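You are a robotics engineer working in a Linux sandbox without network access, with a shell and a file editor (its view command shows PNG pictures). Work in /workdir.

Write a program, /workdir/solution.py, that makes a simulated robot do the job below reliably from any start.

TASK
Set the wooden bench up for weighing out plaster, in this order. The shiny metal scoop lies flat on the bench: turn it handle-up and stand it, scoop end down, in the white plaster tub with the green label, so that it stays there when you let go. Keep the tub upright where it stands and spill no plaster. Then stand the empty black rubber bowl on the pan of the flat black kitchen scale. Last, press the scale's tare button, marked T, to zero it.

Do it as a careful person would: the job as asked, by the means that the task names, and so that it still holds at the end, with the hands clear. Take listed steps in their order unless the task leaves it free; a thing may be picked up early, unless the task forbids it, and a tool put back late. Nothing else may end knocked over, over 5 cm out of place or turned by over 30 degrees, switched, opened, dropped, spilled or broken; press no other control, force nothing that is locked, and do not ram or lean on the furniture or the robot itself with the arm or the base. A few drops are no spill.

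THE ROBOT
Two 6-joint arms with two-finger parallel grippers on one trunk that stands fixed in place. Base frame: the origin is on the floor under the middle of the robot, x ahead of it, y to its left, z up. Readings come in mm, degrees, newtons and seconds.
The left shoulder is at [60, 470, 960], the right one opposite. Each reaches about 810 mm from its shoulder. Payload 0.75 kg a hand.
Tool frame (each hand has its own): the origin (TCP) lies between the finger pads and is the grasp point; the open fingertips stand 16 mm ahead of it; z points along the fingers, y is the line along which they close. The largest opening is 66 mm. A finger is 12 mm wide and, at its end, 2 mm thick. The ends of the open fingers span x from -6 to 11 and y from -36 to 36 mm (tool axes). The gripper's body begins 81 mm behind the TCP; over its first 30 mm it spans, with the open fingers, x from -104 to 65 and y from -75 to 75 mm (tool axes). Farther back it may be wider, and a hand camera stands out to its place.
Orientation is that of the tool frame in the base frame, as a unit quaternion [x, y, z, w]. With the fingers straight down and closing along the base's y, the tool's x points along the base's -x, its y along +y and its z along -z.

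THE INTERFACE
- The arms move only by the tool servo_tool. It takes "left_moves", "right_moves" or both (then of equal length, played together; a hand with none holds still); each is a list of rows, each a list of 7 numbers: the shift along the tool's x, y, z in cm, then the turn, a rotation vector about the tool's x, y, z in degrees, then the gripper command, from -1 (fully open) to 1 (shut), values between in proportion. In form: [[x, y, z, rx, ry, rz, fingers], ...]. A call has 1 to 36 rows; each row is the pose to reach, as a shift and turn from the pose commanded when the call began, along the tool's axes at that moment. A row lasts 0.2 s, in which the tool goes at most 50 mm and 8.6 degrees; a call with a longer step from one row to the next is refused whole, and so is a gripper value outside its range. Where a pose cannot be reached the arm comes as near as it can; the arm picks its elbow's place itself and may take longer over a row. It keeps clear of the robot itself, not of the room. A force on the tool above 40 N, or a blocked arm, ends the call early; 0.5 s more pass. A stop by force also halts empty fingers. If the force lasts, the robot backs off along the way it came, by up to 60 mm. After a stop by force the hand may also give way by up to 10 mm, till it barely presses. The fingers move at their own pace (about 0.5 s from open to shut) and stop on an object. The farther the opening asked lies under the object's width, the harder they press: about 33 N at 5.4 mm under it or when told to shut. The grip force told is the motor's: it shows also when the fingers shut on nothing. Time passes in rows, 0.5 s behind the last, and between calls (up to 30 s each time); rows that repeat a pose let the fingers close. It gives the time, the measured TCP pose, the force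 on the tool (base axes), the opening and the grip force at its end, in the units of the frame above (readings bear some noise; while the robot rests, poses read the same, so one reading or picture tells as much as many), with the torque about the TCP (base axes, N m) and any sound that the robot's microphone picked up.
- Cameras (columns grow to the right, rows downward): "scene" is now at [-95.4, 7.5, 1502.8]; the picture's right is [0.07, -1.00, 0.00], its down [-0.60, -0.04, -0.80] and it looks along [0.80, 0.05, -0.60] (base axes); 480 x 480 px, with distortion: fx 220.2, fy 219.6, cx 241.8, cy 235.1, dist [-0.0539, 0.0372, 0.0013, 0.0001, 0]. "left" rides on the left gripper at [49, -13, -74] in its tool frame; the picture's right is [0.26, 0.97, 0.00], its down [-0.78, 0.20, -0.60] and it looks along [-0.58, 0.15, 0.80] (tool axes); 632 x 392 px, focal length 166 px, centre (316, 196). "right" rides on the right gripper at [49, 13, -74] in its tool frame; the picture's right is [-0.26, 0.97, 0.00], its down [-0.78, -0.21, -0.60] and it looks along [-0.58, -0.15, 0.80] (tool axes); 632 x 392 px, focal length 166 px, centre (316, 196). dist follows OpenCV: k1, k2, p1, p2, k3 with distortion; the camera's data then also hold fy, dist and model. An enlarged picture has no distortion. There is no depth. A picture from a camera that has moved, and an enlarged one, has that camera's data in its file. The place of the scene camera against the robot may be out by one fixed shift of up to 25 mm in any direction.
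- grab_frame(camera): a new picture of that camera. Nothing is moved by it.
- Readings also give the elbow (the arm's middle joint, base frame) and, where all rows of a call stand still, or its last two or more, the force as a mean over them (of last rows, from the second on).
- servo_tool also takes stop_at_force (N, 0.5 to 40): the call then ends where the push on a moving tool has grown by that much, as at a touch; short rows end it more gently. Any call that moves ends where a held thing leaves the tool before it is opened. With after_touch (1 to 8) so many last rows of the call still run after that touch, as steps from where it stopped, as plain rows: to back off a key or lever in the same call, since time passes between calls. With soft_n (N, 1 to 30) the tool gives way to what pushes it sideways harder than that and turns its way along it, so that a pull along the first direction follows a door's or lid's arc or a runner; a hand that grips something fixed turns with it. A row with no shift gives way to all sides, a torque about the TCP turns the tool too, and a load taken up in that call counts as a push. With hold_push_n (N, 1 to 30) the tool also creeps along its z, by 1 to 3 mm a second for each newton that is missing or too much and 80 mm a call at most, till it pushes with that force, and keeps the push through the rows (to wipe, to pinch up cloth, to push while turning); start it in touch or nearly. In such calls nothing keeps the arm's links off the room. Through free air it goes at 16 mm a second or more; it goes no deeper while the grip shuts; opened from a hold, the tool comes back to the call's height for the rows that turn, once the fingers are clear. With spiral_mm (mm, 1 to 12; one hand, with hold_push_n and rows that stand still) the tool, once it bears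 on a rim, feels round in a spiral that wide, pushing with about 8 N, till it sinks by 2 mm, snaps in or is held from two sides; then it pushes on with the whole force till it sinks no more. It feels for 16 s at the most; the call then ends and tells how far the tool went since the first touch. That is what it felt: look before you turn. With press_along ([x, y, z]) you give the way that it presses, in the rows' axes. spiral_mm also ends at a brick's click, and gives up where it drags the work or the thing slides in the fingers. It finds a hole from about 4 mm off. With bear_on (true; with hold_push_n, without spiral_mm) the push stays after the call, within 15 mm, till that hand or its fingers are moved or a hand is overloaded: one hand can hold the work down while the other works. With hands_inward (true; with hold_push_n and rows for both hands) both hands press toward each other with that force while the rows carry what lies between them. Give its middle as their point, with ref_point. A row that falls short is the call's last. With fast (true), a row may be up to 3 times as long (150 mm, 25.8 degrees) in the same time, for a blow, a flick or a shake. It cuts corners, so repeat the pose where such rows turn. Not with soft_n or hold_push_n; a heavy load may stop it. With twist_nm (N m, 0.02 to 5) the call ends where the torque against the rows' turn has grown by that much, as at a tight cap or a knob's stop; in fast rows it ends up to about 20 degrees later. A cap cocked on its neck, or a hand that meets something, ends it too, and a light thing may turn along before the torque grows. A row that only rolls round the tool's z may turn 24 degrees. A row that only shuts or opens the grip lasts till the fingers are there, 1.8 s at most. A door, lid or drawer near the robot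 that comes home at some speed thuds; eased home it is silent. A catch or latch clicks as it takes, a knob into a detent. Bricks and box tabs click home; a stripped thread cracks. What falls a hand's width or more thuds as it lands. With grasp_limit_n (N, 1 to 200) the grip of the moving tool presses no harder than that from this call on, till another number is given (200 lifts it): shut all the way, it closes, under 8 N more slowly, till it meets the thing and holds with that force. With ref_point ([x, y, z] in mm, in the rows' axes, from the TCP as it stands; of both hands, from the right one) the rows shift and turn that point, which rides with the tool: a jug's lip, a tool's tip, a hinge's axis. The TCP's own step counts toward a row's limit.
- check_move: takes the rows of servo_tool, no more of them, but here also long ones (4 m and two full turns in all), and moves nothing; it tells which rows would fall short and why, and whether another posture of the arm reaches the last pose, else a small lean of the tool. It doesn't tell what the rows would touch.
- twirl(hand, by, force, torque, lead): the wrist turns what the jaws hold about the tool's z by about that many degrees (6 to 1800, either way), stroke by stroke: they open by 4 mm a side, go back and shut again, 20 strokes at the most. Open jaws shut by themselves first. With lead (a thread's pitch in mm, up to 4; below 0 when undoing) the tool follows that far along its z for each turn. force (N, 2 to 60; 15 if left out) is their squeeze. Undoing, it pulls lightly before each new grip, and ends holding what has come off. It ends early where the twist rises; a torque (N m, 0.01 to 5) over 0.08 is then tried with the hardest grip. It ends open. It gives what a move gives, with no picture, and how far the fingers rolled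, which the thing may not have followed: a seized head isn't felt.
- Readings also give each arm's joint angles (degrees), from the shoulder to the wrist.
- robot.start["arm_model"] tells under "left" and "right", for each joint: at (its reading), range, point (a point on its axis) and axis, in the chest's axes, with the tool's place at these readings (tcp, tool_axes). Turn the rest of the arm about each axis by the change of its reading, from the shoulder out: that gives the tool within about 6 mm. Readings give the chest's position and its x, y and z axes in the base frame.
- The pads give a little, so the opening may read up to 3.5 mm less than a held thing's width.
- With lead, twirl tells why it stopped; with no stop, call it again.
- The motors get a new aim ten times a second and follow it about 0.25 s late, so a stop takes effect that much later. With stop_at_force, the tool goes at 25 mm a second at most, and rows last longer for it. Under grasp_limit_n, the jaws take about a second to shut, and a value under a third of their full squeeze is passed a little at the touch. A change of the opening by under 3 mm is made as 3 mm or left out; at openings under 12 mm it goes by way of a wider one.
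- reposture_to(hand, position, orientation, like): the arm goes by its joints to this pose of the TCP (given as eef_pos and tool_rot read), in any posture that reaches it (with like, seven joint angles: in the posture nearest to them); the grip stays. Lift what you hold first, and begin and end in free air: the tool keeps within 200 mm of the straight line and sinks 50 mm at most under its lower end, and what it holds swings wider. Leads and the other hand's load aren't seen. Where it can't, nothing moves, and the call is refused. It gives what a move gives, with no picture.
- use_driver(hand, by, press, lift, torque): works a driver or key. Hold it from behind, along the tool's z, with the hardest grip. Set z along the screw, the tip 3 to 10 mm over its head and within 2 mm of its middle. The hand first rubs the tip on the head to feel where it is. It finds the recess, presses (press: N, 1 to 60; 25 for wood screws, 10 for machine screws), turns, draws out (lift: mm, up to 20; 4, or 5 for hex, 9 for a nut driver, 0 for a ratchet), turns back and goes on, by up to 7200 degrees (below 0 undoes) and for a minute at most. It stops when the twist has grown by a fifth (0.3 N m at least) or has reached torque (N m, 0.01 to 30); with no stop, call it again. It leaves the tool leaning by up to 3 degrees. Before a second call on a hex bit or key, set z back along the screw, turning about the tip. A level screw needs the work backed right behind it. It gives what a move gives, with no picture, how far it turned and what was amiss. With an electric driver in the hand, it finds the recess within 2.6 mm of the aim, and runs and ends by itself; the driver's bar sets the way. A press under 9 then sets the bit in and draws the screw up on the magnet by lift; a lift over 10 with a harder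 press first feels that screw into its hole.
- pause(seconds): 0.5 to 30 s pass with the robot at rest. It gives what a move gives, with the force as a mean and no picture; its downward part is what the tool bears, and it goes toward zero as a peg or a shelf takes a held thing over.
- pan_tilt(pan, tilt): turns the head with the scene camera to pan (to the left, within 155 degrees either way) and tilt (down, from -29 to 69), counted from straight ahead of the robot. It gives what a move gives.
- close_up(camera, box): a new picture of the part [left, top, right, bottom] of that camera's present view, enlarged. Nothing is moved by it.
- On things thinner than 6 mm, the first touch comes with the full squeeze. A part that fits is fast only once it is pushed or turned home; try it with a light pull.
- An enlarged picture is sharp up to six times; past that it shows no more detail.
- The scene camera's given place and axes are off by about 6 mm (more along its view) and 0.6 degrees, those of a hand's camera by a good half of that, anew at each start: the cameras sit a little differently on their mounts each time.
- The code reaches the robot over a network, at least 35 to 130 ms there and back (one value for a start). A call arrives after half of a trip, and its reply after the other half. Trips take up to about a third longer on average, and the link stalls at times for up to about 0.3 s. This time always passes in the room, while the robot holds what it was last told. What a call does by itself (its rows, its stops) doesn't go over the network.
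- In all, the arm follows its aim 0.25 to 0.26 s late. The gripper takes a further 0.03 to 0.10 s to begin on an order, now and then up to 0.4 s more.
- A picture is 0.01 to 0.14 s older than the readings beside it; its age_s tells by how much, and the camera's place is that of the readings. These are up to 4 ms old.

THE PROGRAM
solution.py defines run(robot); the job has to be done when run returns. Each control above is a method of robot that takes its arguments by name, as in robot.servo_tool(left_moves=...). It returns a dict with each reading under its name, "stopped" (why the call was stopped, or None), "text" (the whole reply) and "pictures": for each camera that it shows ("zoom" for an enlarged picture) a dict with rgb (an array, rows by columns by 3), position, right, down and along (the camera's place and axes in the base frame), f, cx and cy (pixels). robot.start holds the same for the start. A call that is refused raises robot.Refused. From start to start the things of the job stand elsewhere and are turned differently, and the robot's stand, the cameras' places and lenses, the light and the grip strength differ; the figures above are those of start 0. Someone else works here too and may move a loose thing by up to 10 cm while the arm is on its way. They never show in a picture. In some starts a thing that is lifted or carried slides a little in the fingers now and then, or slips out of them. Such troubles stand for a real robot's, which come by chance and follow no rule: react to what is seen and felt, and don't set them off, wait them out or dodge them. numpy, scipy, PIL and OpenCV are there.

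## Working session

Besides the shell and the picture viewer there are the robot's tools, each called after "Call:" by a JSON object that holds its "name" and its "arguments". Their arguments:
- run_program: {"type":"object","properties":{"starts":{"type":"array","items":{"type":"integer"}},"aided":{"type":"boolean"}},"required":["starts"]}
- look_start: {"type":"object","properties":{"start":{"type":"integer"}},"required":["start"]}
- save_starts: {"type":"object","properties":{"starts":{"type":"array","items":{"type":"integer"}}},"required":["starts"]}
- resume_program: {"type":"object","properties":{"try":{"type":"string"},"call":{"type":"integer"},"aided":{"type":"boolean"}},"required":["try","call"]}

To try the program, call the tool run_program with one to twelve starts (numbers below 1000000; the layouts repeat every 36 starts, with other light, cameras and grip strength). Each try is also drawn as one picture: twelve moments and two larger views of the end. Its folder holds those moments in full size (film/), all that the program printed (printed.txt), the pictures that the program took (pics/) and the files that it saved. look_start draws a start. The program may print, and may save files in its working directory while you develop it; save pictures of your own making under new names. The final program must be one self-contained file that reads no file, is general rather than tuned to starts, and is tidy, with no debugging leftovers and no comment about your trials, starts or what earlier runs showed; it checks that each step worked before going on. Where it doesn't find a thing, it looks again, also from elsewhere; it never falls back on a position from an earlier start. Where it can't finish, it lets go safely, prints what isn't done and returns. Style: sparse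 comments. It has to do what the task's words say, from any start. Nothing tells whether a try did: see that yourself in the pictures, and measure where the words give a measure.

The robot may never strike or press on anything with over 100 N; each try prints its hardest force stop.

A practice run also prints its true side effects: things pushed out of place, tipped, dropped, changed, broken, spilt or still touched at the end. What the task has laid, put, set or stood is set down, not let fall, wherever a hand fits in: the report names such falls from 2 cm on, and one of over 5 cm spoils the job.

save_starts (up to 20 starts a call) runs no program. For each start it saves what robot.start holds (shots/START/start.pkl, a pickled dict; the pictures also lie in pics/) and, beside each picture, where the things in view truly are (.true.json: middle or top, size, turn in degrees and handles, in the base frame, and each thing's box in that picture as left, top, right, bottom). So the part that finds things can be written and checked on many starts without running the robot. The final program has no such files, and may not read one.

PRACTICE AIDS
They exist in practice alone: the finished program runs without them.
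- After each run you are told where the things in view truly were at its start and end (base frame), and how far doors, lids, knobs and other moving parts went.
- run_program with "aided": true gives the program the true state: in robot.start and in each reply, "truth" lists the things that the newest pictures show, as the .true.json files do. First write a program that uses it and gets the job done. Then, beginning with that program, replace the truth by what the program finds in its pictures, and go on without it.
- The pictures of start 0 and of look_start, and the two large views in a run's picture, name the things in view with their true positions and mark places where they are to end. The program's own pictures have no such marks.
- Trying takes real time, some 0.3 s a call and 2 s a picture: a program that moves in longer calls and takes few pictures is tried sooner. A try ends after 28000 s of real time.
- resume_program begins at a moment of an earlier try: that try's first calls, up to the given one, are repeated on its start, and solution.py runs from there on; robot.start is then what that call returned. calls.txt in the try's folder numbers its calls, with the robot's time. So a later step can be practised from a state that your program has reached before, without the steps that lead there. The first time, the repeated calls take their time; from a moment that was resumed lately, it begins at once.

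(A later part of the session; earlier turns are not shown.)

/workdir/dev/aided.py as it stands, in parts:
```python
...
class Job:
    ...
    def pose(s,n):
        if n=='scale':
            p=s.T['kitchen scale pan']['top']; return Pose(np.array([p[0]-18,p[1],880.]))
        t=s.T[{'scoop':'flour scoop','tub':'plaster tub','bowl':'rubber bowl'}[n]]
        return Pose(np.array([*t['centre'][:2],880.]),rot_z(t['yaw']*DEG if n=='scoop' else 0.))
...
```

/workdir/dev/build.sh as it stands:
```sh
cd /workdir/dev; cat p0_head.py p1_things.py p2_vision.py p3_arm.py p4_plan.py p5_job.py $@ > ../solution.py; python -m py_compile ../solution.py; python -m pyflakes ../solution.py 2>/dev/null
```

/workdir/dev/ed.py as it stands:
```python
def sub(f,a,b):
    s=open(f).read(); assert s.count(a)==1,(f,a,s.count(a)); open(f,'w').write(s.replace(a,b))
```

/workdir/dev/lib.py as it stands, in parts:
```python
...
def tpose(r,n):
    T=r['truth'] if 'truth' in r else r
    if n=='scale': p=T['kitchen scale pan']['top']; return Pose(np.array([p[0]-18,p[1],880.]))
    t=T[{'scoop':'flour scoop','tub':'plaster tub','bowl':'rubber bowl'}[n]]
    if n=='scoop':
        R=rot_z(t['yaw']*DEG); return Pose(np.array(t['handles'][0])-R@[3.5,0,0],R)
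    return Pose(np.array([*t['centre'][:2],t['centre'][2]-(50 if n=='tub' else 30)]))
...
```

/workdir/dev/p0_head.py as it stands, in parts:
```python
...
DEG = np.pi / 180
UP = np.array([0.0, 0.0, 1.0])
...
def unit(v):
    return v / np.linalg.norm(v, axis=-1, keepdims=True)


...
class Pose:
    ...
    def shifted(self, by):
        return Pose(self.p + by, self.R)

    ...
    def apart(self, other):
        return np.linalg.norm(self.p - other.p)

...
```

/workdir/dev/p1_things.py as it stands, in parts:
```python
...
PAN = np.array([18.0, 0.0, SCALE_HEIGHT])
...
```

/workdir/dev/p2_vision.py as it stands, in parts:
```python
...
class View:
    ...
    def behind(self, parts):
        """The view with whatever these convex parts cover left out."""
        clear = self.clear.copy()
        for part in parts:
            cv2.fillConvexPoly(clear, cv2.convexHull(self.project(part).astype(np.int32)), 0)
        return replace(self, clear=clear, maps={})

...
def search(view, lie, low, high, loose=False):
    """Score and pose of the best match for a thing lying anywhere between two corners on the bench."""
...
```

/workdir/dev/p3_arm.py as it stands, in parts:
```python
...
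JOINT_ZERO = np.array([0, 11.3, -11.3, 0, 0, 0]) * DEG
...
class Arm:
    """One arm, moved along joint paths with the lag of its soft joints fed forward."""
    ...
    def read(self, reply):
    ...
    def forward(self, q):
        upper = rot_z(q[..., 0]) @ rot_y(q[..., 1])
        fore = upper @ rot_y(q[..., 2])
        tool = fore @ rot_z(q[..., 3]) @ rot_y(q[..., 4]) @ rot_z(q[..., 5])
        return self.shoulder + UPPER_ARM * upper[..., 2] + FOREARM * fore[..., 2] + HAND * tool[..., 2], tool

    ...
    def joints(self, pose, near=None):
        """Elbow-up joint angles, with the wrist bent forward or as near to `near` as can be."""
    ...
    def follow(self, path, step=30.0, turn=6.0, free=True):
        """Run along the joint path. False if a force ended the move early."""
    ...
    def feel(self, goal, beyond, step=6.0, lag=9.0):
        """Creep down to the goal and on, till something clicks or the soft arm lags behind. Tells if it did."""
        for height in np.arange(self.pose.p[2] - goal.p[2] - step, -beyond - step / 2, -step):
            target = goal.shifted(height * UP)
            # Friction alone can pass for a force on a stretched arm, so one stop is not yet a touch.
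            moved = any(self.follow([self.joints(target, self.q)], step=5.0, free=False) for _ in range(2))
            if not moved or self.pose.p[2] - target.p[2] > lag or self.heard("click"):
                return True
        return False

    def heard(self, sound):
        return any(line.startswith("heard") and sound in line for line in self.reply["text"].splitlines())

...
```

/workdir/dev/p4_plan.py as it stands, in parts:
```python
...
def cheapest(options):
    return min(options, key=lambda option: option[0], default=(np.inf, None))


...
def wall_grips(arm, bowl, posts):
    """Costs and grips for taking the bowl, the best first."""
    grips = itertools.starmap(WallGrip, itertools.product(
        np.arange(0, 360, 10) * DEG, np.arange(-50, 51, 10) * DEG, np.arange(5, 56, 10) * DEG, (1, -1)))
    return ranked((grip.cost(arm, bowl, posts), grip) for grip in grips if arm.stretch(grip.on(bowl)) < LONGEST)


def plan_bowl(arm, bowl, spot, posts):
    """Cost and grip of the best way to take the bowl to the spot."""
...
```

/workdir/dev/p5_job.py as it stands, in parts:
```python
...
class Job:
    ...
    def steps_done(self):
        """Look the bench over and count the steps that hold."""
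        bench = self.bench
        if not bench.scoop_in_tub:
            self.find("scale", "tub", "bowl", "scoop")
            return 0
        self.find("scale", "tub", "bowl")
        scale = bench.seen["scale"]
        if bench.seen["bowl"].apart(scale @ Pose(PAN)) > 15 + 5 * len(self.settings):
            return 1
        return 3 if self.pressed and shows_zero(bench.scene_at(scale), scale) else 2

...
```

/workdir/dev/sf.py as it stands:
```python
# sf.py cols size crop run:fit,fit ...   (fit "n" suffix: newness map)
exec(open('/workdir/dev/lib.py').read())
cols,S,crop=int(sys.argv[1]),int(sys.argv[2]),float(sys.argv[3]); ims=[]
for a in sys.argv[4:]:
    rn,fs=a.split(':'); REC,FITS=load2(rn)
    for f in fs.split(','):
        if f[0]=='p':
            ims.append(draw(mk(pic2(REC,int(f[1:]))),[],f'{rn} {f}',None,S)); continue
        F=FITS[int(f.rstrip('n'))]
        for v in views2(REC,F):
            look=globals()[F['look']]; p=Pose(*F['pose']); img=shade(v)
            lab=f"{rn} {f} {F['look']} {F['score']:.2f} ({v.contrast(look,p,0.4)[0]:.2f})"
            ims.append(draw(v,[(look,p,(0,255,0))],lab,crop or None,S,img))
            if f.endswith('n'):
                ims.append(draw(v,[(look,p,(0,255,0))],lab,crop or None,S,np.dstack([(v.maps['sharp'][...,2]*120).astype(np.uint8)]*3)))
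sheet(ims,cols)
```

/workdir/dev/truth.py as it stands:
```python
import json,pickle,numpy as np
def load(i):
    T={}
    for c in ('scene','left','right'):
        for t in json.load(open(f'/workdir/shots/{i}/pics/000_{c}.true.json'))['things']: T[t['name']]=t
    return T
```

Call:
{"name": "run_program", "arguments": {"starts": [144,146,147,148,149,152,154,155,157,159,160,164], "aided": true}}

```text
start 144: the program ran to its end; ended at 259 s after 156 calls; force stops 0; side effects: none; picture: runs/034_start144/film.png
truly, at the start (base frame, mm): flour scoop middle [579.0, 360.0, 901.0], turned -84.0 degrees; plaster tub middle [688.0, 108.0, 930.0], turned 95.0 degrees; rubber bowl middle [569.0, -101.0, 910.0], turned 83.0 degrees; kitchen scale pan top [578.0, -280.0, 898.0], turned -90.0 degrees; kitchen scale middle [560.0, -280.0, 889.0], turned -90.0 degrees
truly, at the end (base frame, mm): flour scoop middle [670.0, 132.0, 983.0], turned 123.0 degrees; plaster tub middle [687.0, 109.0, 930.0], turned 95.0 degrees; rubber bowl middle [565.0, -281.0, 928.0], turned 32.0 degrees; kitchen scale tare button middle [474.0, -335.0, 899.0], slid to -0.0 (shut 0.0, open 2.0)
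truly, parts that move: kitchen scale tare button slides from 0 (shut) to 2 (open) mm: -0 at the start, -0 to 2 on the way, -0 at the end; laser measure key slides from 0 (shut) to 4 (open) mm: -0 at the start, -0 to -0 on the way, -0 at the end; cordless driver chuck turns from 0 (shut) to 360 (open) degrees: -0 at the start, -0 to -0 on the way, -0 at the end; cordless driver trigger slides from 0 (shut) to 8 (open) mm: -0 at the start, -0 to -0 on the way, -0 at the end; cordless driver direction switch turns from 0 (shut) to 90 (open) degrees: 0 at the start, 0 to 0 on the way, 0 at the end; third hinge screw slides from 0 (shut) to 10 (open) mm: 0 at the start, 0 to 0 on the way, 0 at the end; second hinge screw slides from 0 (shut) to 10 (open) mm: 0 at the start, 0 to 0 on the way, 0 at the end; fourth hinge screw slides from 0 (shut) to 10 (open) mm: 0 at the start, 0 to 0 on the way, 0 at the end
Done.
calls 156 pics 51 clock 240.6 cpu 40

start 146: the program ran to its end; ended at 245 s after 142 calls; force stops 0; side effects: none; picture: runs/034_start146/film.png
truly, at the start (base frame, mm): flour scoop middle [676.0, 365.0, 901.0], turned 113.0 degrees; plaster tub middle [692.0, 133.0, 930.0], turned 177.0 degrees; rubber bowl middle [615.0, -67.0, 910.0], turned 94.0 degrees; kitchen scale pan top [628.0, -230.0, 898.0], turned -90.0 degrees
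truly, at the end (base frame, mm): flour scoop middle [660.0, 143.0, 986.0], turned 166.0 degrees; plaster tub middle [689.0, 135.0, 930.0], turned 173.0 degrees; rubber bowl middle [628.0, -232.0, 928.0], turned 39.0 degrees; kitchen scale tare button middle [524.0, -285.0, 899.0], slid to -0.0 (shut 0.0, open 2.0)
truly, parts that move: kitchen scale tare button slides from 0 (shut) to 2 (open) mm: -0 at the start, -0 to 0.9 on the way, -0 at the end; laser measure key slides from 0 (shut) to 4 (open) mm: -0 at the start, -0 to -0 on the way, -0 at the end; cordless driver chuck turns from 0 (shut) to 360 (open) degrees: -0 at the start, -0 to -0 on the way, -0 at the end; cordless driver trigger slides from 0 (shut) to 8 (open) mm: -0 at the start, -0 to -0 on the way, -0 at the end; cordless driver direction switch turns from 0 (shut) to 90 (open) degrees: 0 at the start, 0 to 0 on the way, 0 at the end; third hinge screw slides from 0 (shut) to 10 (open) mm: 0 at the start, 0 to 0 on the way, 0 at the end; second hinge screw slides from 0 (shut) to 10 (open) mm: 0 at the start, 0 to 0 on the way, 0 at the end; first hinge screw slides from 0 (shut) to 10 (open) mm: 0 at the start, 0 to 0 on the way, 0 at the end
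Done.
calls 142 pics 47 clock 224.5 cpu 33

start 147: the program ran to its end; ended at 241 s after 128 calls; force stops 0; side effects: none; picture: runs/034_start147/film.png
truly, at the start (base frame, mm): flour scoop middle [583.0, 334.0, 901.0], turned 133.0 degrees; plaster tub middle [530.0, 61.0, 930.0], turned 157.0 degrees; rubber bowl middle [594.0, -103.0, 910.0], turned -7.0 degrees; kitchen scale pan top [578.0, -280.0, 898.0], turned -90.0 degrees; kitchen scale tare button middle [474.0, -335.0, 899.0], slid to -0.0 (shut 0.0, open 2.0); kitchen scale middle [560.0, -280.0, 889.0], turned -90.0 degrees
truly, at the end (base frame, mm): flour scoop middle [517.0, 87.0, 984.0], turned 106.0 degrees; plaster tub middle [530.0, 61.0, 930.0], turned 157.0 degrees; rubber bowl middle [582.0, -272.0, 928.0], turned 8.0 degrees; kitchen scale tare button middle [474.0, -335.0, 899.0], slid to -0.0 (shut 0.0, open 2.0)
truly, parts that move: kitchen scale tare button slides from 0 (shut) to 2 (open) mm: -0 at the start, -0 to 1.5 on the way, -0 at the end; laser measure key slides from 0 (shut) to 4 (open) mm: -0 at the start, -0 to -0 on the way, -0 at the end; cordless driver chuck turns from 0 (shut) to 360 (open) degrees: -0 at the start, -0 to -0 on the way, -0 at the end; cordless driver trigger slides from 0 (shut) to 8 (open) mm: -0 at the start, -0 to -0 on the way, -0 at the end; cordless driver direction switch turns from 0 (shut) to 90 (open) degrees: 0 at the start, 0 to 0 on the way, 0 at the end
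Trouble: the scoop has moved.
Done.
calls 128 pics 48 clock 222.0 cpu 35

start 148: the program ran to its end; ended at 208 s after 121 calls; force stops 0; side effects: none; picture: runs/034_start148/film.png
truly, at the start (base frame, mm): flour scoop middle [553.0, 371.0, 901.0], turned 150.0 degrees; plaster tub middle [640.0, 176.0, 930.0], turned 125.0 degrees; rubber bowl middle [528.0, 0.0, 910.0], turned 157.0 degrees; kitchen scale pan top [578.0, -180.0, 898.0], turned -90.0 degrees; kitchen scale tare button middle [474.0, -235.0, 899.0], slid to -0.0 (shut 0.0, open 2.0); kitchen scale middle [560.0, -180.0, 889.0], turned -90.0 degrees
truly, at the end (base frame, mm): flour scoop middle [617.0, 194.0, 980.0], turned 146.0 degrees; plaster tub middle [640.0, 176.0, 930.0], turned 125.0 degrees; rubber bowl middle [576.0, -180.0, 928.0], turned 120.0 degrees; kitchen scale tare button middle [474.0, -235.0, 899.0], slid to -0.0 (shut 0.0, open 2.0)
truly, parts that move: kitchen scale tare button slides from 0 (shut) to 2 (open) mm: -0 at the start, -0 to 0.8 on the way, -0 at the end; laser measure key slides from 0 (shut) to 4 (open) mm: -0 at the start, -0 to -0 on the way, -0 at the end; cordless driver chuck turns from 0 (shut) to 360 (open) degrees: -0 at the start, -0 to -0 on the way, -0 at the end; cordless driver trigger slides from 0 (shut) to 8 (open) mm: -0 at the start, -0 to -0 on the way, -0 at the end; cordless driver direction switch turns from 0 (shut) to 90 (open) degrees: 0 at the start, 0 to 0 on the way, 0 at the end
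Done.
calls 121 pics 39 clock 187.0 cpu 27

start 149: the program ran to its end; ended at 253 s after 145 calls; force stops 0; side effects: none; picture: runs/034_start149/film.png
truly, at the start (base frame, mm): flour scoop middle [721.0, 327.0, 901.0], turned -83.0 degrees; plaster tub middle [593.0, 70.0, 930.0], turned 14.0 degrees; rubber bowl middle [635.0, -104.0, 910.0], turned -172.0 degrees; kitchen scale pan top [628.0, -280.0, 898.0], turned -90.0 degrees; kitchen scale middle [610.0, -280.0, 889.0], turned -90.0 degrees
truly, at the end (base frame, mm): flour scoop middle [580.0, 94.0, 980.0], turned 97.0 degrees; plaster tub middle [593.0, 70.0, 930.0], turned 14.0 degrees; rubber bowl middle [623.0, -268.0, 928.0], turned 134.0 degrees; kitchen scale pan top [628.0, -280.0, 898.0], turned -90.0 degrees; kitchen scale tare button middle [524.0, -335.0, 899.0], slid to -0.0 (shut 0.0, open 2.0)
truly, parts that move: kitchen scale tare button slides from 0 (shut) to 2 (open) mm: -0 at the start, -0 to 1.9 on the way, -0 at the end; laser measure key slides from 0 (shut) to 4 (open) mm: -0 at the start, -0 to -0 on the way, -0 at the end; cordless driver chuck turns from 0 (shut) to 360 (open) degrees: -0 at the start, -0 to -0 on the way, -0 at the end; cordless driver trigger slides from 0 (shut) to 8 (open) mm: -0 at the start, -0 to -0 on the way, -0 at the end; fourth hinge screw slides from 0 (shut) to 10 (open) mm: 0 at the start, 0 to 0 on the way, 0 at the end; third hinge screw slides from 0 (shut) to 10 (open) mm: 0 at the start, 0 to 0 on the way, 0 at the end; second hinge screw slides from 0 (shut) to 10 (open) mm: 0 at the start, 0 to 0 on the way, 0 at the end; cordless driver direction switch turns from 0 (shut) to 90 (open) degrees: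 0 at the start, 0 to 0 on the way, 0 at the end
Done.
calls 145 pics 48 clock 234.1 cpu 36

start 152: the program ran to its end; ended at 260 s after 145 calls; force stops 0; side effects: none; picture: runs/034_start152/film.png
truly, at the start (base frame, mm): flour scoop middle [608.0, 368.0, 901.0], turned -130.0 degrees; plaster tub middle [553.0, 126.0, 930.0], turned 101.0 degrees; rubber bowl middle [597.0, -54.0, 910.0], turned -65.0 degrees; kitchen scale pan top [635.0, -230.0, 898.0], turned -90.0 degrees
truly, at the end (base frame, mm): flour scoop middle [534.0, 147.0, 982.0], turned 117.0 degrees; plaster tub middle [553.0, 126.0, 930.0], turned 101.0 degrees; rubber bowl middle [653.0, -228.0, 928.0], turned -102.0 degrees; kitchen scale pan top [635.0, -230.0, 898.0], turned -90.0 degrees; kitchen scale tare button middle [531.0, -285.0, 899.0], slid to -0.0 (shut 0.0, open 2.0)
truly, parts that move: kitchen scale tare button slides from 0 (shut) to 2 (open) mm: -0 at the start, -0 to 1.8 on the way, -0 at the end; laser measure key slides from 0 (shut) to 4 (open) mm: -0 at the start, -0 to -0 on the way, -0 at the end; cordless driver chuck turns from 0 (shut) to 360 (open) degrees: -0 at the start, -0 to -0 on the way, -0 at the end; cordless driver trigger slides from 0 (shut) to 8 (open) mm: -0 at the start, -0 to -0 on the way, -0 at the end; cordless driver direction switch turns from 0 (shut) to 90 (open) degrees: 0 at the start, 0 to 0 on the way, 0 at the end
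   NOTE 28 take:scoop<take_scoop<stand_scoop ['stopped in row 6 (left hand): the held thing left the tool; the commanded pose is now the measured one']
Trouble: the left hand has lost its hold.
Done.
calls 145 pics 49 clock 238.9 cpu 35

start 154: the program ran to its end; ended at 265 s after 150 calls; force stops 0; side effects: none; picture: runs/034_start154/film.png
truly, at the start (base frame, mm): flour scoop middle [564.0, 406.0, 901.0], turned -62.0 degrees; plaster tub middle [496.0, 176.0, 930.0], turned -176.0 degrees; rubber bowl middle [641.0, -51.0, 910.0], turned 21.0 degrees; kitchen scale pan top [578.0, -230.0, 898.0], turned -90.0 degrees; kitchen scale tare button middle [474.0, -285.0, 899.0], slid to -0.0 (shut 0.0, open 2.0); kitchen scale middle [560.0, -230.0, 889.0], turned -90.0 degrees
truly, at the end (base frame, mm): flour scoop middle [487.0, 205.0, 986.0], turned 105.0 degrees; plaster tub middle [496.0, 177.0, 930.0], turned -176.0 degrees; rubber bowl middle [572.0, -232.0, 928.0], turned -67.0 degrees; kitchen scale tare button middle [474.0, -285.0, 899.0], slid to -0.0 (shut 0.0, open 2.0)
truly, parts that move: kitchen scale tare button slides from 0 (shut) to 2 (open) mm: -0 at the start, -0 to 1.6 on the way, -0 at the end; laser measure key slides from 0 (shut) to 4 (open) mm: -0 at the start, -0 to -0 on the way, -0 at the end; cordless driver chuck turns from 0 (shut) to 360 (open) degrees: -0 at the start, -0 to -0 on the way, -0 at the end; cordless driver trigger slides from 0 (shut) to 8 (open) mm: -0 at the start, -0 to -0 on the way, -0 at the end; cordless driver direction switch turns from 0 (shut) to 90 (open) degrees: 0 at the start, 0 to 0 on the way, 0 at the end; second hinge screw slides from 0 (shut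) to 10 (open) mm: 0 at the start, 0 to 0 on the way, 0 at the end
Trouble: the bowl has moved.
Done.
calls 150 pics 51 clock 244.4 cpu 39

start 155: the program ran to its end; ended at 297 s after 174 calls; force stops 0; side effects: none; picture: runs/034_start155/film.png
truly, at the start (base frame, mm): flour scoop middle [586.0, 259.0, 901.0], turned 52.0 degrees; plaster tub middle [675.0, 65.0, 930.0], turned 103.0 degrees; rubber bowl middle [712.0, -102.0, 910.0], turned 26.0 degrees; kitchen scale pan top [628.0, -280.0, 898.0], turned -90.0 degrees; kitchen scale middle [610.0, -280.0, 889.0], turned -90.0 degrees
truly, at the end (base frame, mm): flour scoop middle [651.0, 79.0, 980.0], turned 166.0 degrees; plaster tub middle [675.0, 65.0, 930.0], turned 103.0 degrees; rubber bowl middle [630.0, -273.0, 928.0], turned -28.0 degrees; kitchen scale tare button middle [524.0, -335.0, 899.0], slid to -0.0 (shut 0.0, open 2.0)
truly, parts that move: kitchen scale tare button slides from 0 (shut) to 2 (open) mm: -0 at the start, -0 to 1.8 on the way, -0 at the end; laser measure key slides from 0 (shut) to 4 (open) mm: -0 at the start, -0 to -0 on the way, -0 at the end; cordless driver chuck turns from 0 (shut) to 360 (open) degrees: -0 at the start, -0 to -0 on the way, -0 at the end; cordless driver trigger slides from 0 (shut) to 8 (open) mm: -0 at the start, -0 to -0 on the way, -0 at the end; cordless driver direction switch turns from 0 (shut) to 90 (open) degrees: 0 at the start, 0 to 0 on the way, 0 at the end; fourth hinge screw slides from 0 (shut) to 10 (open) mm: 0 at the start, 0 to 0 on the way, 0 at the end; third hinge screw slides from 0 (shut) to 10 (open) mm: 0 at the start, 0 to 0 on the way, 0 at the end; third rail dowel slides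 from 0 (shut) to 14 (open) mm: 0 at the start, 0 to 0 on the way, 0 at the end
Trouble: the scoop has moved.
Done.
calls 174 pics 61 clock 277.0 cpu 47

start 157: the program ran to its end; ended at 198 s after 116 calls; force stops 0; side effects: none; picture: runs/034_start157/film.png
truly, at the start (base frame, mm): flour scoop middle [529.0, 417.0, 901.0], turned -135.0 degrees; plaster tub middle [690.0, 111.0, 930.0], turned 119.0 degrees; rubber bowl middle [512.0, 45.0, 910.0], turned -169.0 degrees; kitchen scale pan top [578.0, -180.0, 898.0], turned -90.0 degrees
truly, at the end (base frame, mm): flour scoop middle [662.0, 124.0, 984.0], turned 159.0 degrees; plaster tub middle [689.0, 112.0, 930.0], turned 117.0 degrees; rubber bowl middle [576.0, -180.0, 928.0], turned -153.0 degrees; kitchen scale tare button middle [474.0, -235.0, 899.0], slid to -0.0 (shut 0.0, open 2.0)
truly, parts that move: kitchen scale tare button slides from 0 (shut) to 2 (open) mm: -0 at the start, -0 to 2 on the way, -0 at the end; laser measure key slides from 0 (shut) to 4 (open) mm: -0 at the start, -0 to -0 on the way, -0 at the end; cordless driver chuck turns from 0 (shut) to 360 (open) degrees: -0 at the start, -0 to -0 on the way, -0 at the end; cordless driver trigger slides from 0 (shut) to 8 (open) mm: -0 at the start, -0 to -0 on the way, -0 at the end; cordless driver direction switch turns from 0 (shut) to 90 (open) degrees: 0 at the start, 0 to 0 on the way, 0 at the end
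Done.
calls 116 pics 40 clock 178.9 cpu 29

start 159: the program ran to its end; ended at 291 s after 160 calls; force stops 0; side effects: none; picture: runs/034_start159/film.png
truly, at the start (base frame, mm): flour scoop middle [680.0, 342.0, 901.0], turned 11.0 degrees; plaster tub middle [690.0, 181.0, 930.0], turned -9.0 degrees; rubber bowl middle [625.0, 16.0, 910.0], turned 159.0 degrees; kitchen scale pan top [578.0, -180.0, 898.0], turned -90.0 degrees; kitchen scale middle [560.0, -180.0, 889.0], turned -90.0 degrees
truly, at the end (base frame, mm): flour scoop middle [665.0, 196.0, 983.0], turned 137.0 degrees; plaster tub middle [690.0, 181.0, 930.0], turned -9.0 degrees; rubber bowl middle [582.0, -183.0, 928.0], turned 104.0 degrees; kitchen scale tare button middle [474.0, -235.0, 899.0], slid to -0.0 (shut 0.0, open 2.0)
truly, parts that move: kitchen scale tare button slides from 0 (shut) to 2 (open) mm: -0 at the start, -0 to 0.9 on the way, -0 at the end; laser measure key slides from 0 (shut) to 4 (open) mm: -0 at the start, -0 to -0 on the way, -0 at the end; cordless driver chuck turns from 0 (shut) to 360 (open) degrees: -0 at the start, -0 to -0 on the way, -0 at the end; cordless driver trigger slides from 0 (shut) to 8 (open) mm: -0 at the start, -0 to -0 on the way, -0 at the end; fourth hinge screw slides from 0 (shut) to 10 (open) mm: 0 at the start, 0 to 0 on the way, 0 at the end; third hinge screw slides from 0 (shut) to 10 (open) mm: 0 at the start, 0 to 0 on the way, 0 at the end; second hinge screw slides from 0 (shut) to 10 (open) mm: 0 at the start, 0 to 0 on the way, 0 at the end; third rail dowel slides from 0 (shut) to 14 (open) mm: 0 at the start, 0 to 0 on the way, 0 at the end
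   NOTE 107 travel<put_down<set_bowl ['stopped in row 16 (right hand): the held thing left the tool; the commanded pose is now the measured one']
Trouble: the right hand has lost its hold.
Done.
calls 160 pics 52 clock 273.7 cpu 41

start 160: the program ran to its end; ended at 250 s after 139 calls; force stops 0; side effects: none; picture: runs/034_start160/film.png
truly, at the start (base frame, mm): flour scoop middle [678.0, 250.0, 901.0], turned -179.0 degrees; plaster tub middle [624.0, 79.0, 930.0], turned 25.0 degrees; rubber bowl middle [660.0, -110.0, 910.0], turned 94.0 degrees; kitchen scale pan top [678.0, -280.0, 898.0], turned -90.0 degrees
truly, at the end (base frame, mm): flour scoop middle [609.0, 106.0, 985.0], turned 117.0 degrees; plaster tub middle [623.0, 79.0, 930.0], turned 25.0 degrees; rubber bowl middle [676.0, -297.0, 928.0], turned 59.0 degrees; kitchen scale tare button middle [574.0, -335.0, 899.0], slid to -0.0 (shut 0.0, open 2.0)
truly, parts that move: kitchen scale tare button slides from 0 (shut) to 2 (open) mm: -0 at the start, -0 to 0.8 on the way, -0 at the end; cordless driver chuck turns from 0 (shut) to 360 (open) degrees: -0 at the start, -0 to -0 on the way, -0 at the end; cordless driver trigger slides from 0 (shut) to 8 (open) mm: -0 at the start, -0 to -0 on the way, -0 at the end; cordless driver direction switch turns from 0 (shut) to 90 (open) degrees: 0 at the start, 0 to 0 on the way, 0 at the end; laser measure key slides from 0 (shut) to 4 (open) mm: -0 at the start, -0 to -0 on the way, -0 at the end
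Trouble: the scoop has moved.
Done.
calls 139 pics 50 clock 232.1 cpu 36

start 164: the program ran to its end; ended at 200 s after 116 calls; force stops 0; side effects: none; picture: runs/034_start164/film.png
truly, at the start (base frame, mm): flour scoop middle [548.0, 220.0, 901.0], turned 89.0 degrees; plaster tub middle [710.0, 185.0, 930.0], turned -53.0 degrees; rubber bowl middle [599.0, 16.0, 910.0], turned -77.0 degrees; kitchen scale pan top [628.0, -180.0, 898.0], turned -90.0 degrees
truly, at the end (base frame, mm): flour scoop middle [686.0, 202.0, 981.0], turned 142.0 degrees; plaster tub middle [710.0, 185.0, 930.0], turned -52.0 degrees; rubber bowl middle [622.0, -170.0, 928.0], turned -115.0 degrees; kitchen scale tare button middle [524.0, -235.0, 899.0], slid to -0.0 (shut 0.0, open 2.0)
truly, parts that move: kitchen scale tare button slides from 0 (shut) to 2 (open) mm: -0 at the start, -0 to 1.9 on the way, -0 at the end; laser measure key slides from 0 (shut) to 4 (open) mm: -0 at the start, -0 to -0 on the way, -0 at the end; cordless driver chuck turns from 0 (shut) to 360 (open) degrees: -0 at the start, -0 to -0 on the way, -0 at the end; cordless driver trigger slides from 0 (shut) to 8 (open) mm: -0 at the start, -0 to -0 on the way, -0 at the end; cordless driver direction switch turns from 0 (shut) to 90 (open) degrees: 0 at the start, 0 to 0 on the way, 0 at the end
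Done.
calls 116 pics 38 clock 182.4 cpu 27
```

```bash
cd /workdir/dev; for r in 148 160 157; do echo $r; grep -E "feel<tare|reach<tare|^[0-9]+ [0-9.]+ tare" ../runs/034_start$r/log.txt | sed -e 's/ q \[.*\]//' -e 's/  */ /g' | tail -7; done; echo; awk '$1>=103 && $1<=125' ../runs/034_start159/log.txt | grep -v " fit " | sed -e 's/ q \[.*\]//' -e 's/\.0\([],]\)/\1/g' -e 's/  */ /g' -e 's/scoop (.*bowl/bowl/' | cut -c1-170 | head -20; for r in ../runs/034_*; do echo $r $(grep -E "fit .*SCOOP_ALOFT" $r/log.txt | awk '{printf "%s:%s ", substr($3,1,1), $5}'); done
```

```text
148
109 189.6 feel<tare right [ 471.8 -232.1 928.4] w 0.0 F [1.8, 2.2, 5.1] 
110 190.6 feel<tare right [ 471.5 -232. 926.1] w 0.0 F [2.0, 1.2, 6.3] 
111 191.6 feel<tare right [ 471.2 -232.1 923.2] w 0.0 F [1.6, 1.2, 5.6] 
112 192.6 feel<tare right [ 471.9 -231.8 920.5] w 0.0 F [1.2, 0.5, 5.3] 
113 193.5 feel<tare right [ 472.4 -231.6 918.2] w 0.0 F [2.0, -0.4, 5.0] 
114 194.5 feel<tare right [ 472. -232.1 915.7] w 0.0 F [0.9, 0.9, 7.0] click
115 196.9 tare right [ 471.6 -231.7 1022.7] w 0.0 F [1.1, 0.5, -7.0] 
160
123 228.3 reach<tare right [ 573.1 -345.3 935.1] w 0.0 F [24.6, 6.4, 1.7] 
126 230.9 reach<tare right [ 572.3 -341.2 933.6] w 0.0 F [-21.5, -6.0, -3.1] 
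129 233.5 reach<tare right [ 573.2 -340.5 921.5] w 0.0 F [4.3, -0.1, 5.4] 
130 234.5 feel<tare right [ 573.4 -340.4 919.3] w 0.0 F [1.0, -0.3, 5.9] 
131 235.4 feel<tare right [ 573.5 -340.2 916.8] w 0.0 F [3.7, 0.8, 5.8] 
132 236.4 feel<tare right [ 573.6 -340. 915.6] w 0.0 F [4.1, 0.1, 8.7] click
133 238.8 tare right [ 572.7 -340.5 1014.4] w 0.0 F [-25.5, -7.1, -10.0] 
157
102 177.7 reach<tare right [ 471.5 -239. 935.5] w 0.0 F [4.6, 1.5, 6.8] 
105 180.4 reach<tare right [ 471.7 -237.6 923.6] w 0.0 F [-1.3, -1.4, 4.2] 
106 181.4 feel<tare right [ 472.4 -237. 921.4] w 0.0 F [2.8, 0.9, 5.4] 
107 182.4 feel<tare right [ 473. -236.5 918.6] w 0.0 F [3.6, 2.3, 6.9] 
108 183.3 feel<tare right [ 473.5 -236.2 915.4] w 0.0 F [5.9, 3.3, 7.0] 
109 184.3 feel<tare right [ 473.7 -236.2 913.9] w 0.0 F [7.7, 3.6, 10.4] click
110 186.7 tare right [ 470.8 -238. 1016. ] w 0.0 F [-2.4, -0.1, -9.2] 

103 None pic 33 close_look:bowl<take:bowl<set_bowl bowl ([625, 16, 910], 159, 0, None)
104 187.3 reach<take:bowl<set_bowl right [585. 33.8 923.2] w 48.0 F [-22.8, -18.4, 0.4] 
105 188.9 fingers<take:bowl<set_bowl right [585.9 35.4 924.8] w 7.9 F [-5, -4.6, 2.4] 
106 190.6 take:bowl<set_bowl right [563.9 -0.9 961.3] w 1.5 F [22.2, 16.4, -1.3] 
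107 194.8 travel<put_down<set_bowl right [ 567.5 -121.3 998.1] w 0.0 F [-4.5, -3.4, -1.2] 
108 196.2 fingers<let_go right [ 568. -121.7 998.4] w 44.4 F [2.5, 4.3, 2.5] 
109 198.2 withdraw<let_go right [ 539.7 -129.9 1081.9] w 44.4 F [0.3, -1, -9] 
110 198.9 reposture<travel<park right [ 539.1 -129.8 1082.1] w 44.4 F [12.9, 11.9, 3] 
111 206.6 travel<park<steps_done right [ 257.6 -627.2 1177.8] w 44.4 F [1.1, 0.7, 5.3] 
112 208.6 travel<park<steps_done right [ 249.2 -638.7 1150.6] w 44.4 F [-1.7, 2.7, -0.8] 
113 None pic 34 survey<steps_done bowl ([584, -155, 928], 116, 0, None)
114 None pic 35 search_scene:scale<survey:scale<steps_done bowl ([584, -155, 928], 116, 0, None)
115 None pic 36 search_scene:tub<survey:tub<steps_done bowl ([584, -155, 928], 116, 0, None)
116 None pic 37 search_scene:bowl<survey:bowl<steps_done bowl ([584, -155, 928], 116, 0, None)
117 221.8 travel<take:bowl<set_bowl right [ 522.6 -158.8 1070.4] w 65.6 F [-14.5, -9.9, -5.5] 
118 222.9 travel<take:bowl<set_bowl right [ 523.6 -148.6 1052.6] w 65.6 F [-9.4, -7.1, -2.9] 
120 None pic 38 close_look:bowl<take:bowl<set_bowl bowl ([584, -155, 928], 116, 0, None)
121 226.2 reach<take:bowl<set_bowl right [ 534.1 -132.8 996.6] w 47.5 F [4.7, 1.4, 6] 
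123 None pic 39 close_look:bowl<take:bowl<set_bowl bowl ([584, -155, 928], 116, 0, None)
124 229.4 reach<take:bowl<set_bowl right [ 539.8 -126.5 940.3] w 47.5 F [3.9, 3, 6.5] 
../runs/034_start144 h:0.73 h:0.68 s:0.68
../runs/034_start146 h:0.71 h:0.71 h:0.68 s:0.68
../runs/034_start147 h:0.73 h:0.68 s:0.77
../runs/034_start148 h:0.71 h:0.72 s:0.77
../runs/034_start149 h:0.75 h:0.71 s:0.78
../runs/034_start152 h:0.76 h:0.78 s:0.74
../runs/034_start154 h:0.71 h:0.65 s:0.77
../runs/034_start155 h:0.71 h:0.77 h:0.74 s:0.68
../runs/034_start157 h:0.74 h:0.78 h:0.74 s:0.7
../runs/034_start159 h:0.67 h:0.71 s:0.54
../runs/034_start160 h:0.71 h:0.6 s:0.75
../runs/034_start164 h:0.66 h:0.67 s:0.69
```

```bash
cd /workdir/dev; python - <<'E'
from ed import sub
sub('p3_arm.py','''        """Creep down to the goal and on, till something clicks or the soft arm lags behind. Tells if it did."""
        for height in np.arange(self.pose.p[2] - goal.p[2] - step, -beyond - step / 2, -step):
            target = goal.shifted(height * UP)
            # Friction alone can pass for a force on a stretched arm, so one stop is not yet a touch.
            moved = any(self.follow([self.joints(target, self.q)], step=5.0, free=False) for _ in range(2))
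            if not moved or self.pose.p[2] - target.p[2] > lag or self.heard("click"):
                return True
        return False
''','''        """Creep down to the goal and on, till the soft arm lags behind or is a step past a click. Tells if so."""
        for height in np.arange(self.pose.p[2] - goal.p[2] - step, -beyond - step / 2, -step):
            target, clicked = goal.shifted(height * UP), self.heard("click")
            # Friction alone can pass for a force on a stretched arm, so one stop is not yet a touch.
            moved = any(self.follow([self.joints(target, self.q)], step=5.0, free=False) for _ in range(2))
            if clicked or not moved or self.pose.p[2] - target.p[2] > lag:
                return True
        return False
''')
sub('p5_job.py','''        if bench.seen["bowl"].apart(scale @ Pose(PAN)) > 15 + 5 * len(self.settings):''','''        if not self.settings or bench.seen["bowl"].apart(scale @ Pose(PAN)) > 15 + 5 * len(self.settings):''')
E
for r in ../runs/03[1-4]_*; do echo -n "$(basename $r): "; grep -E "(fingers<take:bowl|^[0-9]+ [0-9.]+ take:bowl)" $r/log.txt | sed -e 's/.* w \([0-9.]*\) .*/\1/' | tr '\n' ' '; echo -n " | "; done; echo; grep -h "click" ../runs/03[1-4]_*/log.txt | awk '{print $3}' | sort | uniq -c; awk 'length>120{print FILENAME": "FNR": "length}' p[0-5]_[a-np-z]*.py
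```

```text
031_start73: 3.0 3.0  | 031_start78: 2.5 2.5  | 031_start79: 7.8 3.0 3.7 3.7  | 031_start84: 3.6 3.6 2.1 2.1  | 031_start86: 3.2 2.9  | 031_start90: 2.0 2.0  | 031_start93: 6.2 5.9  | 031_start94:  | 031_start95:  | 031_start96: 2.0 2.0  | 031_start98: 3.7 3.7  | 031_start99: 4.4 4.4  | 032_start101: 3.5 3.5  | 032_start102: 4.8 4.8 2.1 2.1  | 032_start103: 6.2 6.1  | 032_start105: 4.3 3.8  | 032_start106: 1.9 1.9  | 032_start107: 3.4 3.4  | 032_start93: 6.2 5.6  | 032_start94: 2.2 2.2  | 032_start95: 2.2 2.2  | 032_start97: 2.2 2.0  | 033_start108: 2.3 2.3 2.7 2.7  | 033_start110: 2.7 2.7 3.0 3.0  | 033_start116: 4.1 4.1 3.6 3.4 4.3 4.3  | 034_start144: 3.4 3.4 3.4 3.4  | 034_start146: 3.3 3.3 3.6 3.6  | 034_start147: 2.4 2.4  | 034_start148: 3.5 3.5  | 034_start149: 3.9 3.9  | 034_start152: 3.8 3.8  | 034_start154: 2.0 2.0 3.1 2.8  | 034_start155: 4.8 4.7  | 034_start157: 2.5 2.5  | 034_start159: 7.9 1.5 3.3 3.3  | 034_start160: 5.4 5.1  | 034_start164: 7.0 4.8  | 
     37 feel<tare
p4_plan.py: 161: 121
p4_plan.py: 206: 122
```

```bash
cd /workdir/dev; export OMP_NUM_THREADS=1 OPENBLAS_NUM_THREADS=1; cat > t27.py <<'E'
exec(open('/workdir/dev/lib.py').read())
import re
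class Rb: pass
r=Rb(); r.start=pickle.load(open('../shots/0/start.pkl','rb')); A={s:Arm(r,s) for s in('left','right')}
for f in sorted(glob.glob('/workdir/runs/0[23]*/log.txt')):
    if f.split('/')[3]<'027': continue
    L=open(f).read().split('\n'); bowl=None
    for i,l in enumerate(L):
        m=re.search(r'bowl \(\[(.*?)\]',l)
        if m: bowl=np.array(eval(m.group(1)))
        m=re.search(r'fingers<take:bowl\S* (\w+) \[(.*?)\] w (\S+) .* q (\[.*\])',l)
        if m:
            a=A[m.group(1)]; q=np.delete(eval(m.group(4)),2)*a.signs*DEG+JOINT_ZERO; p,R=a.forward(q); p=np.array(m.group(2).split(),float)
            w2=re.search(r' w (\S+)',L[i+1]).group(1)
            lean=np.arcsin(abs(R[2,1])); tilt=np.arccos(-R[2,2])
            out=unit(R[:,1]*[1,1,0]); out*=np.sign(out@(p-bowl))
            if lean>12*DEG or abs(float(w2)-float(m.group(3)))>0.6: print(f.split('/')[3],m.group(1)[0],'w',m.group(3),w2,'lean %.0f tilt %.0f'%(lean/DEG,tilt/DEG),'r %.0f'%((p-bowl)@out),'z %.0f'%(p[2]-bowl[2]-30),'dist %.0f'%np.linalg.norm((bowl-a.shoulder)[:2]))
E
python t27.py; python sf.py 2 392 0 034_start159:p32,p33
```

```text
027_start38 r w 3.8 3.8 lean 12 tilt 32 r 57 z -18 dist 686
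027_start40 r w 6.6 6.0 lean 12 tilt 51 r 52 z -12 dist 750
027_start44 r w 2.2 2.0 lean 12 tilt 32 r 58 z -9 dist 679
027_start45 r w 4.1 4.1 lean 12 tilt 42 r 52 z -8 dist 702
027_start55 l w 6.8 6.6 lean 12 tilt 52 r 49 z -11 dist 718
027_start55 l w 4.5 4.5 lean 12 tilt 41 r 50 z -18 dist 699
027_start55 r w 3.0 3.0 lean 18 tilt 52 r 45 z -6 dist 759
028_start55 r w 0.0 45.1 lean 55 tilt 58 r 69 z 9 dist 761
028_start55 r w 1.9 1.9 lean 55 tilt 64 r 69 z 0 dist 807
029_start55 r w 1.9 1.9 lean 45 tilt 49 r 60 z 2 dist 761
030_start55 r w 1.9 1.9 lean 55 tilt 58 r 59 z 3 dist 761
031_start73 r w 3.0 3.0 lean 15 tilt 25 r 53 z -18 dist 670
031_start79 r w 7.8 3.0 lean 6 tilt 50 r 51 z -9 dist 723
031_start90 r w 2.0 2.0 lean 15 tilt 25 r 50 z 0 dist 651
031_start96 r w 2.0 2.0 lean 15 tilt 18 r 54 z -7 dist 646
032_start105 r w 4.3 3.8 lean 16 tilt 43 r 51 z -12 dist 710
032_start106 r w 1.9 1.9 lean 15 tilt 25 r 63 z -20 dist 664
032_start107 r w 3.4 3.4 lean 15 tilt 25 r 54 z -11 dist 652
032_start93 r w 6.2 5.6 lean 5 tilt 50 r 52 z -5 dist 725
033_start108 r w 2.7 2.7 lean 15 tilt 25 r 56 z -14 dist 656
033_start110 r w 2.7 2.7 lean 16 tilt 34 r 50 z -15 dist 686
033_start116 r w 4.1 4.1 lean 45 tilt 57 r 50 z -7 dist 771
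034_start146 r w 3.3 3.3 lean 15 tilt 33 r 49 z -14 dist 686
034_start147 r w 2.4 2.4 lean 15 tilt 25 r 57 z -14 dist 648
034_start149 r w 3.9 3.9 lean 15 tilt 33 r 54 z -17 dist 682
034_start152 r w 3.8 3.8 lean 15 tilt 33 r 55 z -10 dist 679
034_start154 r w 2.0 2.0 lean 55 tilt 57 r 49 z -12 dist 792
034_start155 r w 4.8 4.7 lean 15 tilt 52 r 55 z -15 dist 749
034_start157 r w 2.5 2.5 lean 15 tilt 33 r 59 z -22 dist 685
034_start159 r w 7.9 1.5 lean 15 tilt 52 r 43 z -15 dist 745
034_start164 r w 7.0 4.8 lean 6 tilt 51 r 48 z -14 dist 726
```

View /workdir/m.png

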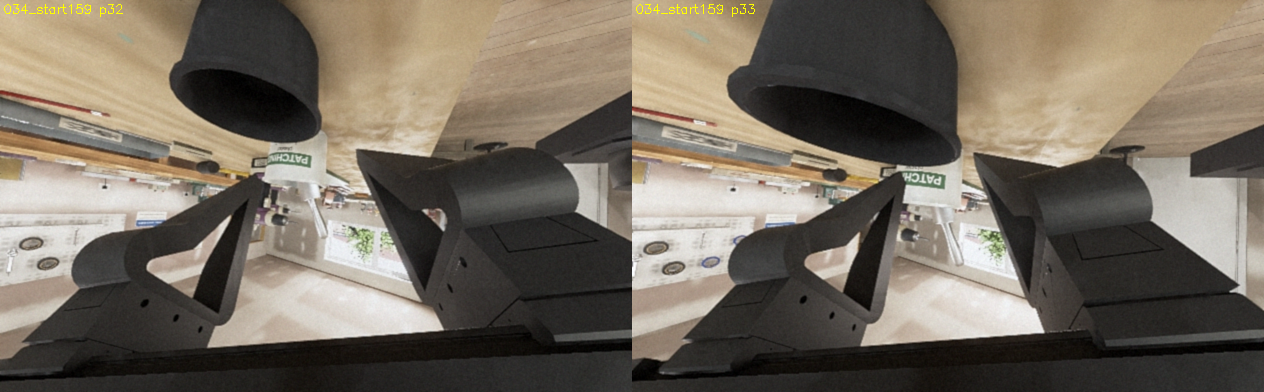

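```bash
cd /workdir/dev; export OMP_NUM_THREADS=1 OPENBLAS_NUM_THREADS=1; cat mc.sh; sed -n 1,60p t_mc.py; cat > t28.py <<'E'
exec(open('/workdir/dev/lib.py').read())
from truth import load
class Rb: pass
for i in range(int(sys.argv[1]),36,2):
    r=Rb(); r.start=pickle.load(open(f'../shots/{i}/start.pkl','rb'))
    L=Arm(r,'left'); R=Arm(r,'right'); T=load(i)
    tub,bowl,scale=[tpose(T,n) for n in ('tub','bowl','scale')]
    P=[(*tub.p[:2],80,1110),(*scale.p[:2],115,898)]
    c,g,a=cheapest((*plan_bowl(a,bowl,scale(PAN),P),a) for a in (L,R))
    print(i,a.side[0],'c%.0f'%c,g and 's%.0f l%.0f'%(g.swing/DEG,g.lean/DEG),end=' | ')
E
(python t28.py 0 > /tmp/a0.txt &  python t28.py 1 > /tmp/a1.txt; wait); cat /tmp/a0.txt /tmp/a1.txt; echo; python - <<'E'
from ed import sub
sub('p4_plan.py','np.arange(-50, 51, 10) * DEG, np.arange(5, 56, 10) * DEG','np.arange(-40, 41, 10) * DEG, np.arange(5, 56, 10) * DEG')
E
(python t28.py 0 > /tmp/a0.txt &  python t28.py 1 > /tmp/a1.txt; wait); echo; cat /tmp/a0.txt /tmp/a1.txt
```

```text
export OMP_NUM_THREADS=1 OPENBLAS_NUM_THREADS=1
python t_mc.py 0 $1 ${2:-0} > /tmp/mc0.txt & python t_mc.py 1 $1 ${2:-0} > /tmp/mc1.txt; wait; cat /tmp/mc?.txt | sort -n > /tmp/mc_$1.txt
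echo "$1: $(grep -c OK /tmp/mc_$1.txt) of $(wc -l < /tmp/mc_$1.txt)"
exec(open('/workdir/dev/lib.py').read())
from truth import load
class Rb: pass
np.set_printoptions(precision=0,suppress=True)
what=sys.argv[2]; rng=np.random.default_rng(int(sys.argv[1])+10*int(sys.argv[3]))
def post(n,p): 
    m,r,h={'tub':([0,0,0],63,101),'tub2':([0,0,0],80,230),'bowl':([0,0,0],63,60),'scale':([0,0,0],115,18)}[n]; return (*p(m)[:2],r,880+h)
for i in range(int(sys.argv[1]),36,2):
    r=Rb(); r.start=pickle.load(open(f'../shots/{i}/start.pkl','rb'))
    A=[Arm(r,'left'),Arm(r,'right')]; T=load(i)
    sc,tub,bowl,scale=[tpose(T,n) for n in ('scoop','tub','bowl','scale')]
    best=lambda plan,*a: cheapest((*plan(arm,*a),arm) for arm in A)
    def jog(p,turn):
        a=rng.uniform(0,7); return Pose(p.p+rng.uniform(50,100)*np.array([np.cos(a),np.sin(a),0]),rot_z(rng.uniform(-turn,turn)*DEG)@p.R)
    t0=time.time(); o=f'{i} '
    try:
        if what!='bowl':
            while True:
                tb=jog(tub,0) if what=='tub' else tub
                s=sc if what=='tub' else jog(sc,20 if what=='scoop' else 180)
                if what=='drop' and rng.random()<.5: s=Pose(s.p-11*UP,s.R@rot([np.pi,0,0]))
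                P=[post('tub',tb),post('bowl',bowl),post('scale',scale)]; h=s(SCOOP_HULL)
                if clearance(h+50*UP,[(*q[:3],np.inf) for q in P])>8 and 490<s([-62,0,0])[0]<770 and h[:,0].max()<820 and 495<tb.p[0] and tb.apart(bowl)>135: break
            o+=f'{s.p[:2]} {heading(s.R[:,0])/DEG:.0f} {"up" if s.R[2,2]>0 else "down"} tub {tb.p[:2]} '
            for k in range(4):
                c,g,arm=best(plan_scoop,s,tb,P); o+=f' plan {c:.0f}'
                if c<=9+30*k: o+=' OK'; break
                c,g,arm=best(plan_any_grip,s,P); o+=f' any {c:.0f}'
                if c==np.inf: raise Failed('out of reach')
                arm.load=Load(SCOOP_HULL,g.on(s).inverse()@s,s,50)
                s=plan_laying(arm,tb,P); o+=f' lay {s.p[:2]} {heading(s.R[:,0])/DEG:.0f}'
        else:
            P=[post('tub2',tub),post('scale',scale)]
            while True:
                b=jog(bowl,0); l=scale.inverse()(b.p)
                if b.apart(tub)>135 and 495<b.p[0]<770 and (abs(l[0])>175 or abs(l[1])>150): break
            o+=f'{b.p[:2]} '
            for k in range(4):
                c,g,arm=best(plan_bowl,b,scale(PAN),P); o+=f' plan {c:.0f}'+(f' sw{g.swing/DEG:.0f} l{g.lean/DEG:.0f}' if g else '')
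                if c<np.inf: o+=' OK'; break
                c,g,arm=best(lambda arm: cheapest(wall_grips(arm,b,P))); o+=f' {arm.side} {c:.0f}'+(f' sw{g.swing/DEG:.0f} l{g.lean/DEG:.0f}' if g else '')
                if c==np.inf: raise Failed('out of reach')
                arm.load=Load(BOWL_HULL,g.held(b),b,50)
                b=plan_handover(arm,A[1],P).level(); b=Pose(b.p); o+=f' put {b.p[:2]}'
    except Failed as e: o+=f' FAIL {e}'
    print(o,f'({time.time()-t0:.0f}s)',flush=True)
0 r c1 s-20 l5 | 2 r c2 s-30 l15 | 4 r c1 s30 l5 | 6 r c2 s30 l5 | 8 r c2 s-30 l15 | 10 r c4 s-40 l15 | 12 r c1 s-20 l5 | 14 r c1 s20 l15 | 16 r c3 s-40 l5 | 18 r c1 s-20 l15 | 20 r c4 s-50 l5 | 22 r c1 s10 l15 | 24 r c1 s10 l5 | 26 r c2 s-30 l15 | 28 r c3 s40 l15 | 30 r c3 s40 l5 | 32 r c6 s-50 l15 | 34 r c1 s30 l5 | 1 r c2 s30 l5 | 3 r c1 s20 l15 | 5 r c2 s-30 l15 | 7 r c4 s-50 l5 | 9 r c3 s-40 l5 | 11 r c7 s-50 l15 | 13 r c2 s30 l15 | 15 r c6 s-50 l15 | 17 r c1 s20 l5 | 19 r c9 s-50 l25 | 21 r c4 s-50 l5 | 23 r c2 s30 l5 | 25 r c1 s20 l5 | 27 r c2 s30 l5 | 29 r c2 s-30 l5 | 31 r c4 s-50 l5 | 33 r c3 s-40 l15 | 35 r c1 s20 l15 | 

0 r c1 s-20 l5 | 2 r c2 s-30 l15 | 4 r c1 s30 l5 | 6 r c2 s30 l5 | 8 r c2 s-30 l15 | 10 r c4 s-40 l15 | 12 r c1 s-20 l5 | 14 r c1 s20 l15 | 16 r c3 s-40 l5 | 18 r c1 s-20 l15 | 20 r c5 s-40 l15 | 22 r c1 s10 l15 | 24 r c1 s10 l5 | 26 r c2 s-30 l15 | 28 r c3 s40 l15 | 30 r c3 s40 l5 | 32 r c7 s-40 l25 | 34 r c1 s30 l5 | 1 r c2 s30 l5 | 3 r c1 s20 l15 | 5 r c2 s-30 l15 | 7 r c4 s-40 l15 | 9 r c3 s-40 l5 | 11 r c8 s-40 l25 | 13 r c2 s30 l15 | 15 r c7 s-40 l25 | 17 r c1 s20 l5 | 19 r c12 s-40 l35 | 21 r c5 s-40 l15 | 23 r c2 s30 l5 | 25 r c1 s20 l5 | 27 r c2 s30 l5 | 29 r c2 s-30 l5 | 31 r c5 s-40 l15 | 33 r c3 s-40 l15 | 35 r c1 s20 l15 | 
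```

```bash
cd /workdir/dev; export OMP_NUM_THREADS=1 OPENBLAS_NUM_THREADS=1; sh mc.sh bowl 3; grep -E "FAIL|put" /tmp/mc_bowl.txt | cut -c1-170; sed -i 's/np.arange(-40, 41, 10) \* DEG, np.arange(5/np.arange(-50, 51, 10) * DEG, np.arange(5/' p4_plan.py; sh mc.sh bowl 3; grep -E "FAIL|put" /tmp/mc_bowl.txt | cut -c1-170;  sed -i 's/np.arange(-50, 51, 10) \* DEG, np.arange(5/np.arange(-40, 41, 10) * DEG, np.arange(5/' p4_plan.py; grep -n "np.arange(5, 56" p4_plan.py
```

```text
bowl: 35 of 36
32 [694.  37.]  plan inf left inf sw-40 l45 FAIL out of reach (1s)
bowl: 35 of 36
32 [694.  37.]  plan inf left inf sw-50 l45 FAIL out of reach (2s)
190:        np.arange(0, 360, 10) * DEG, np.arange(-40, 41, 10) * DEG, np.arange(5, 56, 10) * DEG, (1, -1)))
```

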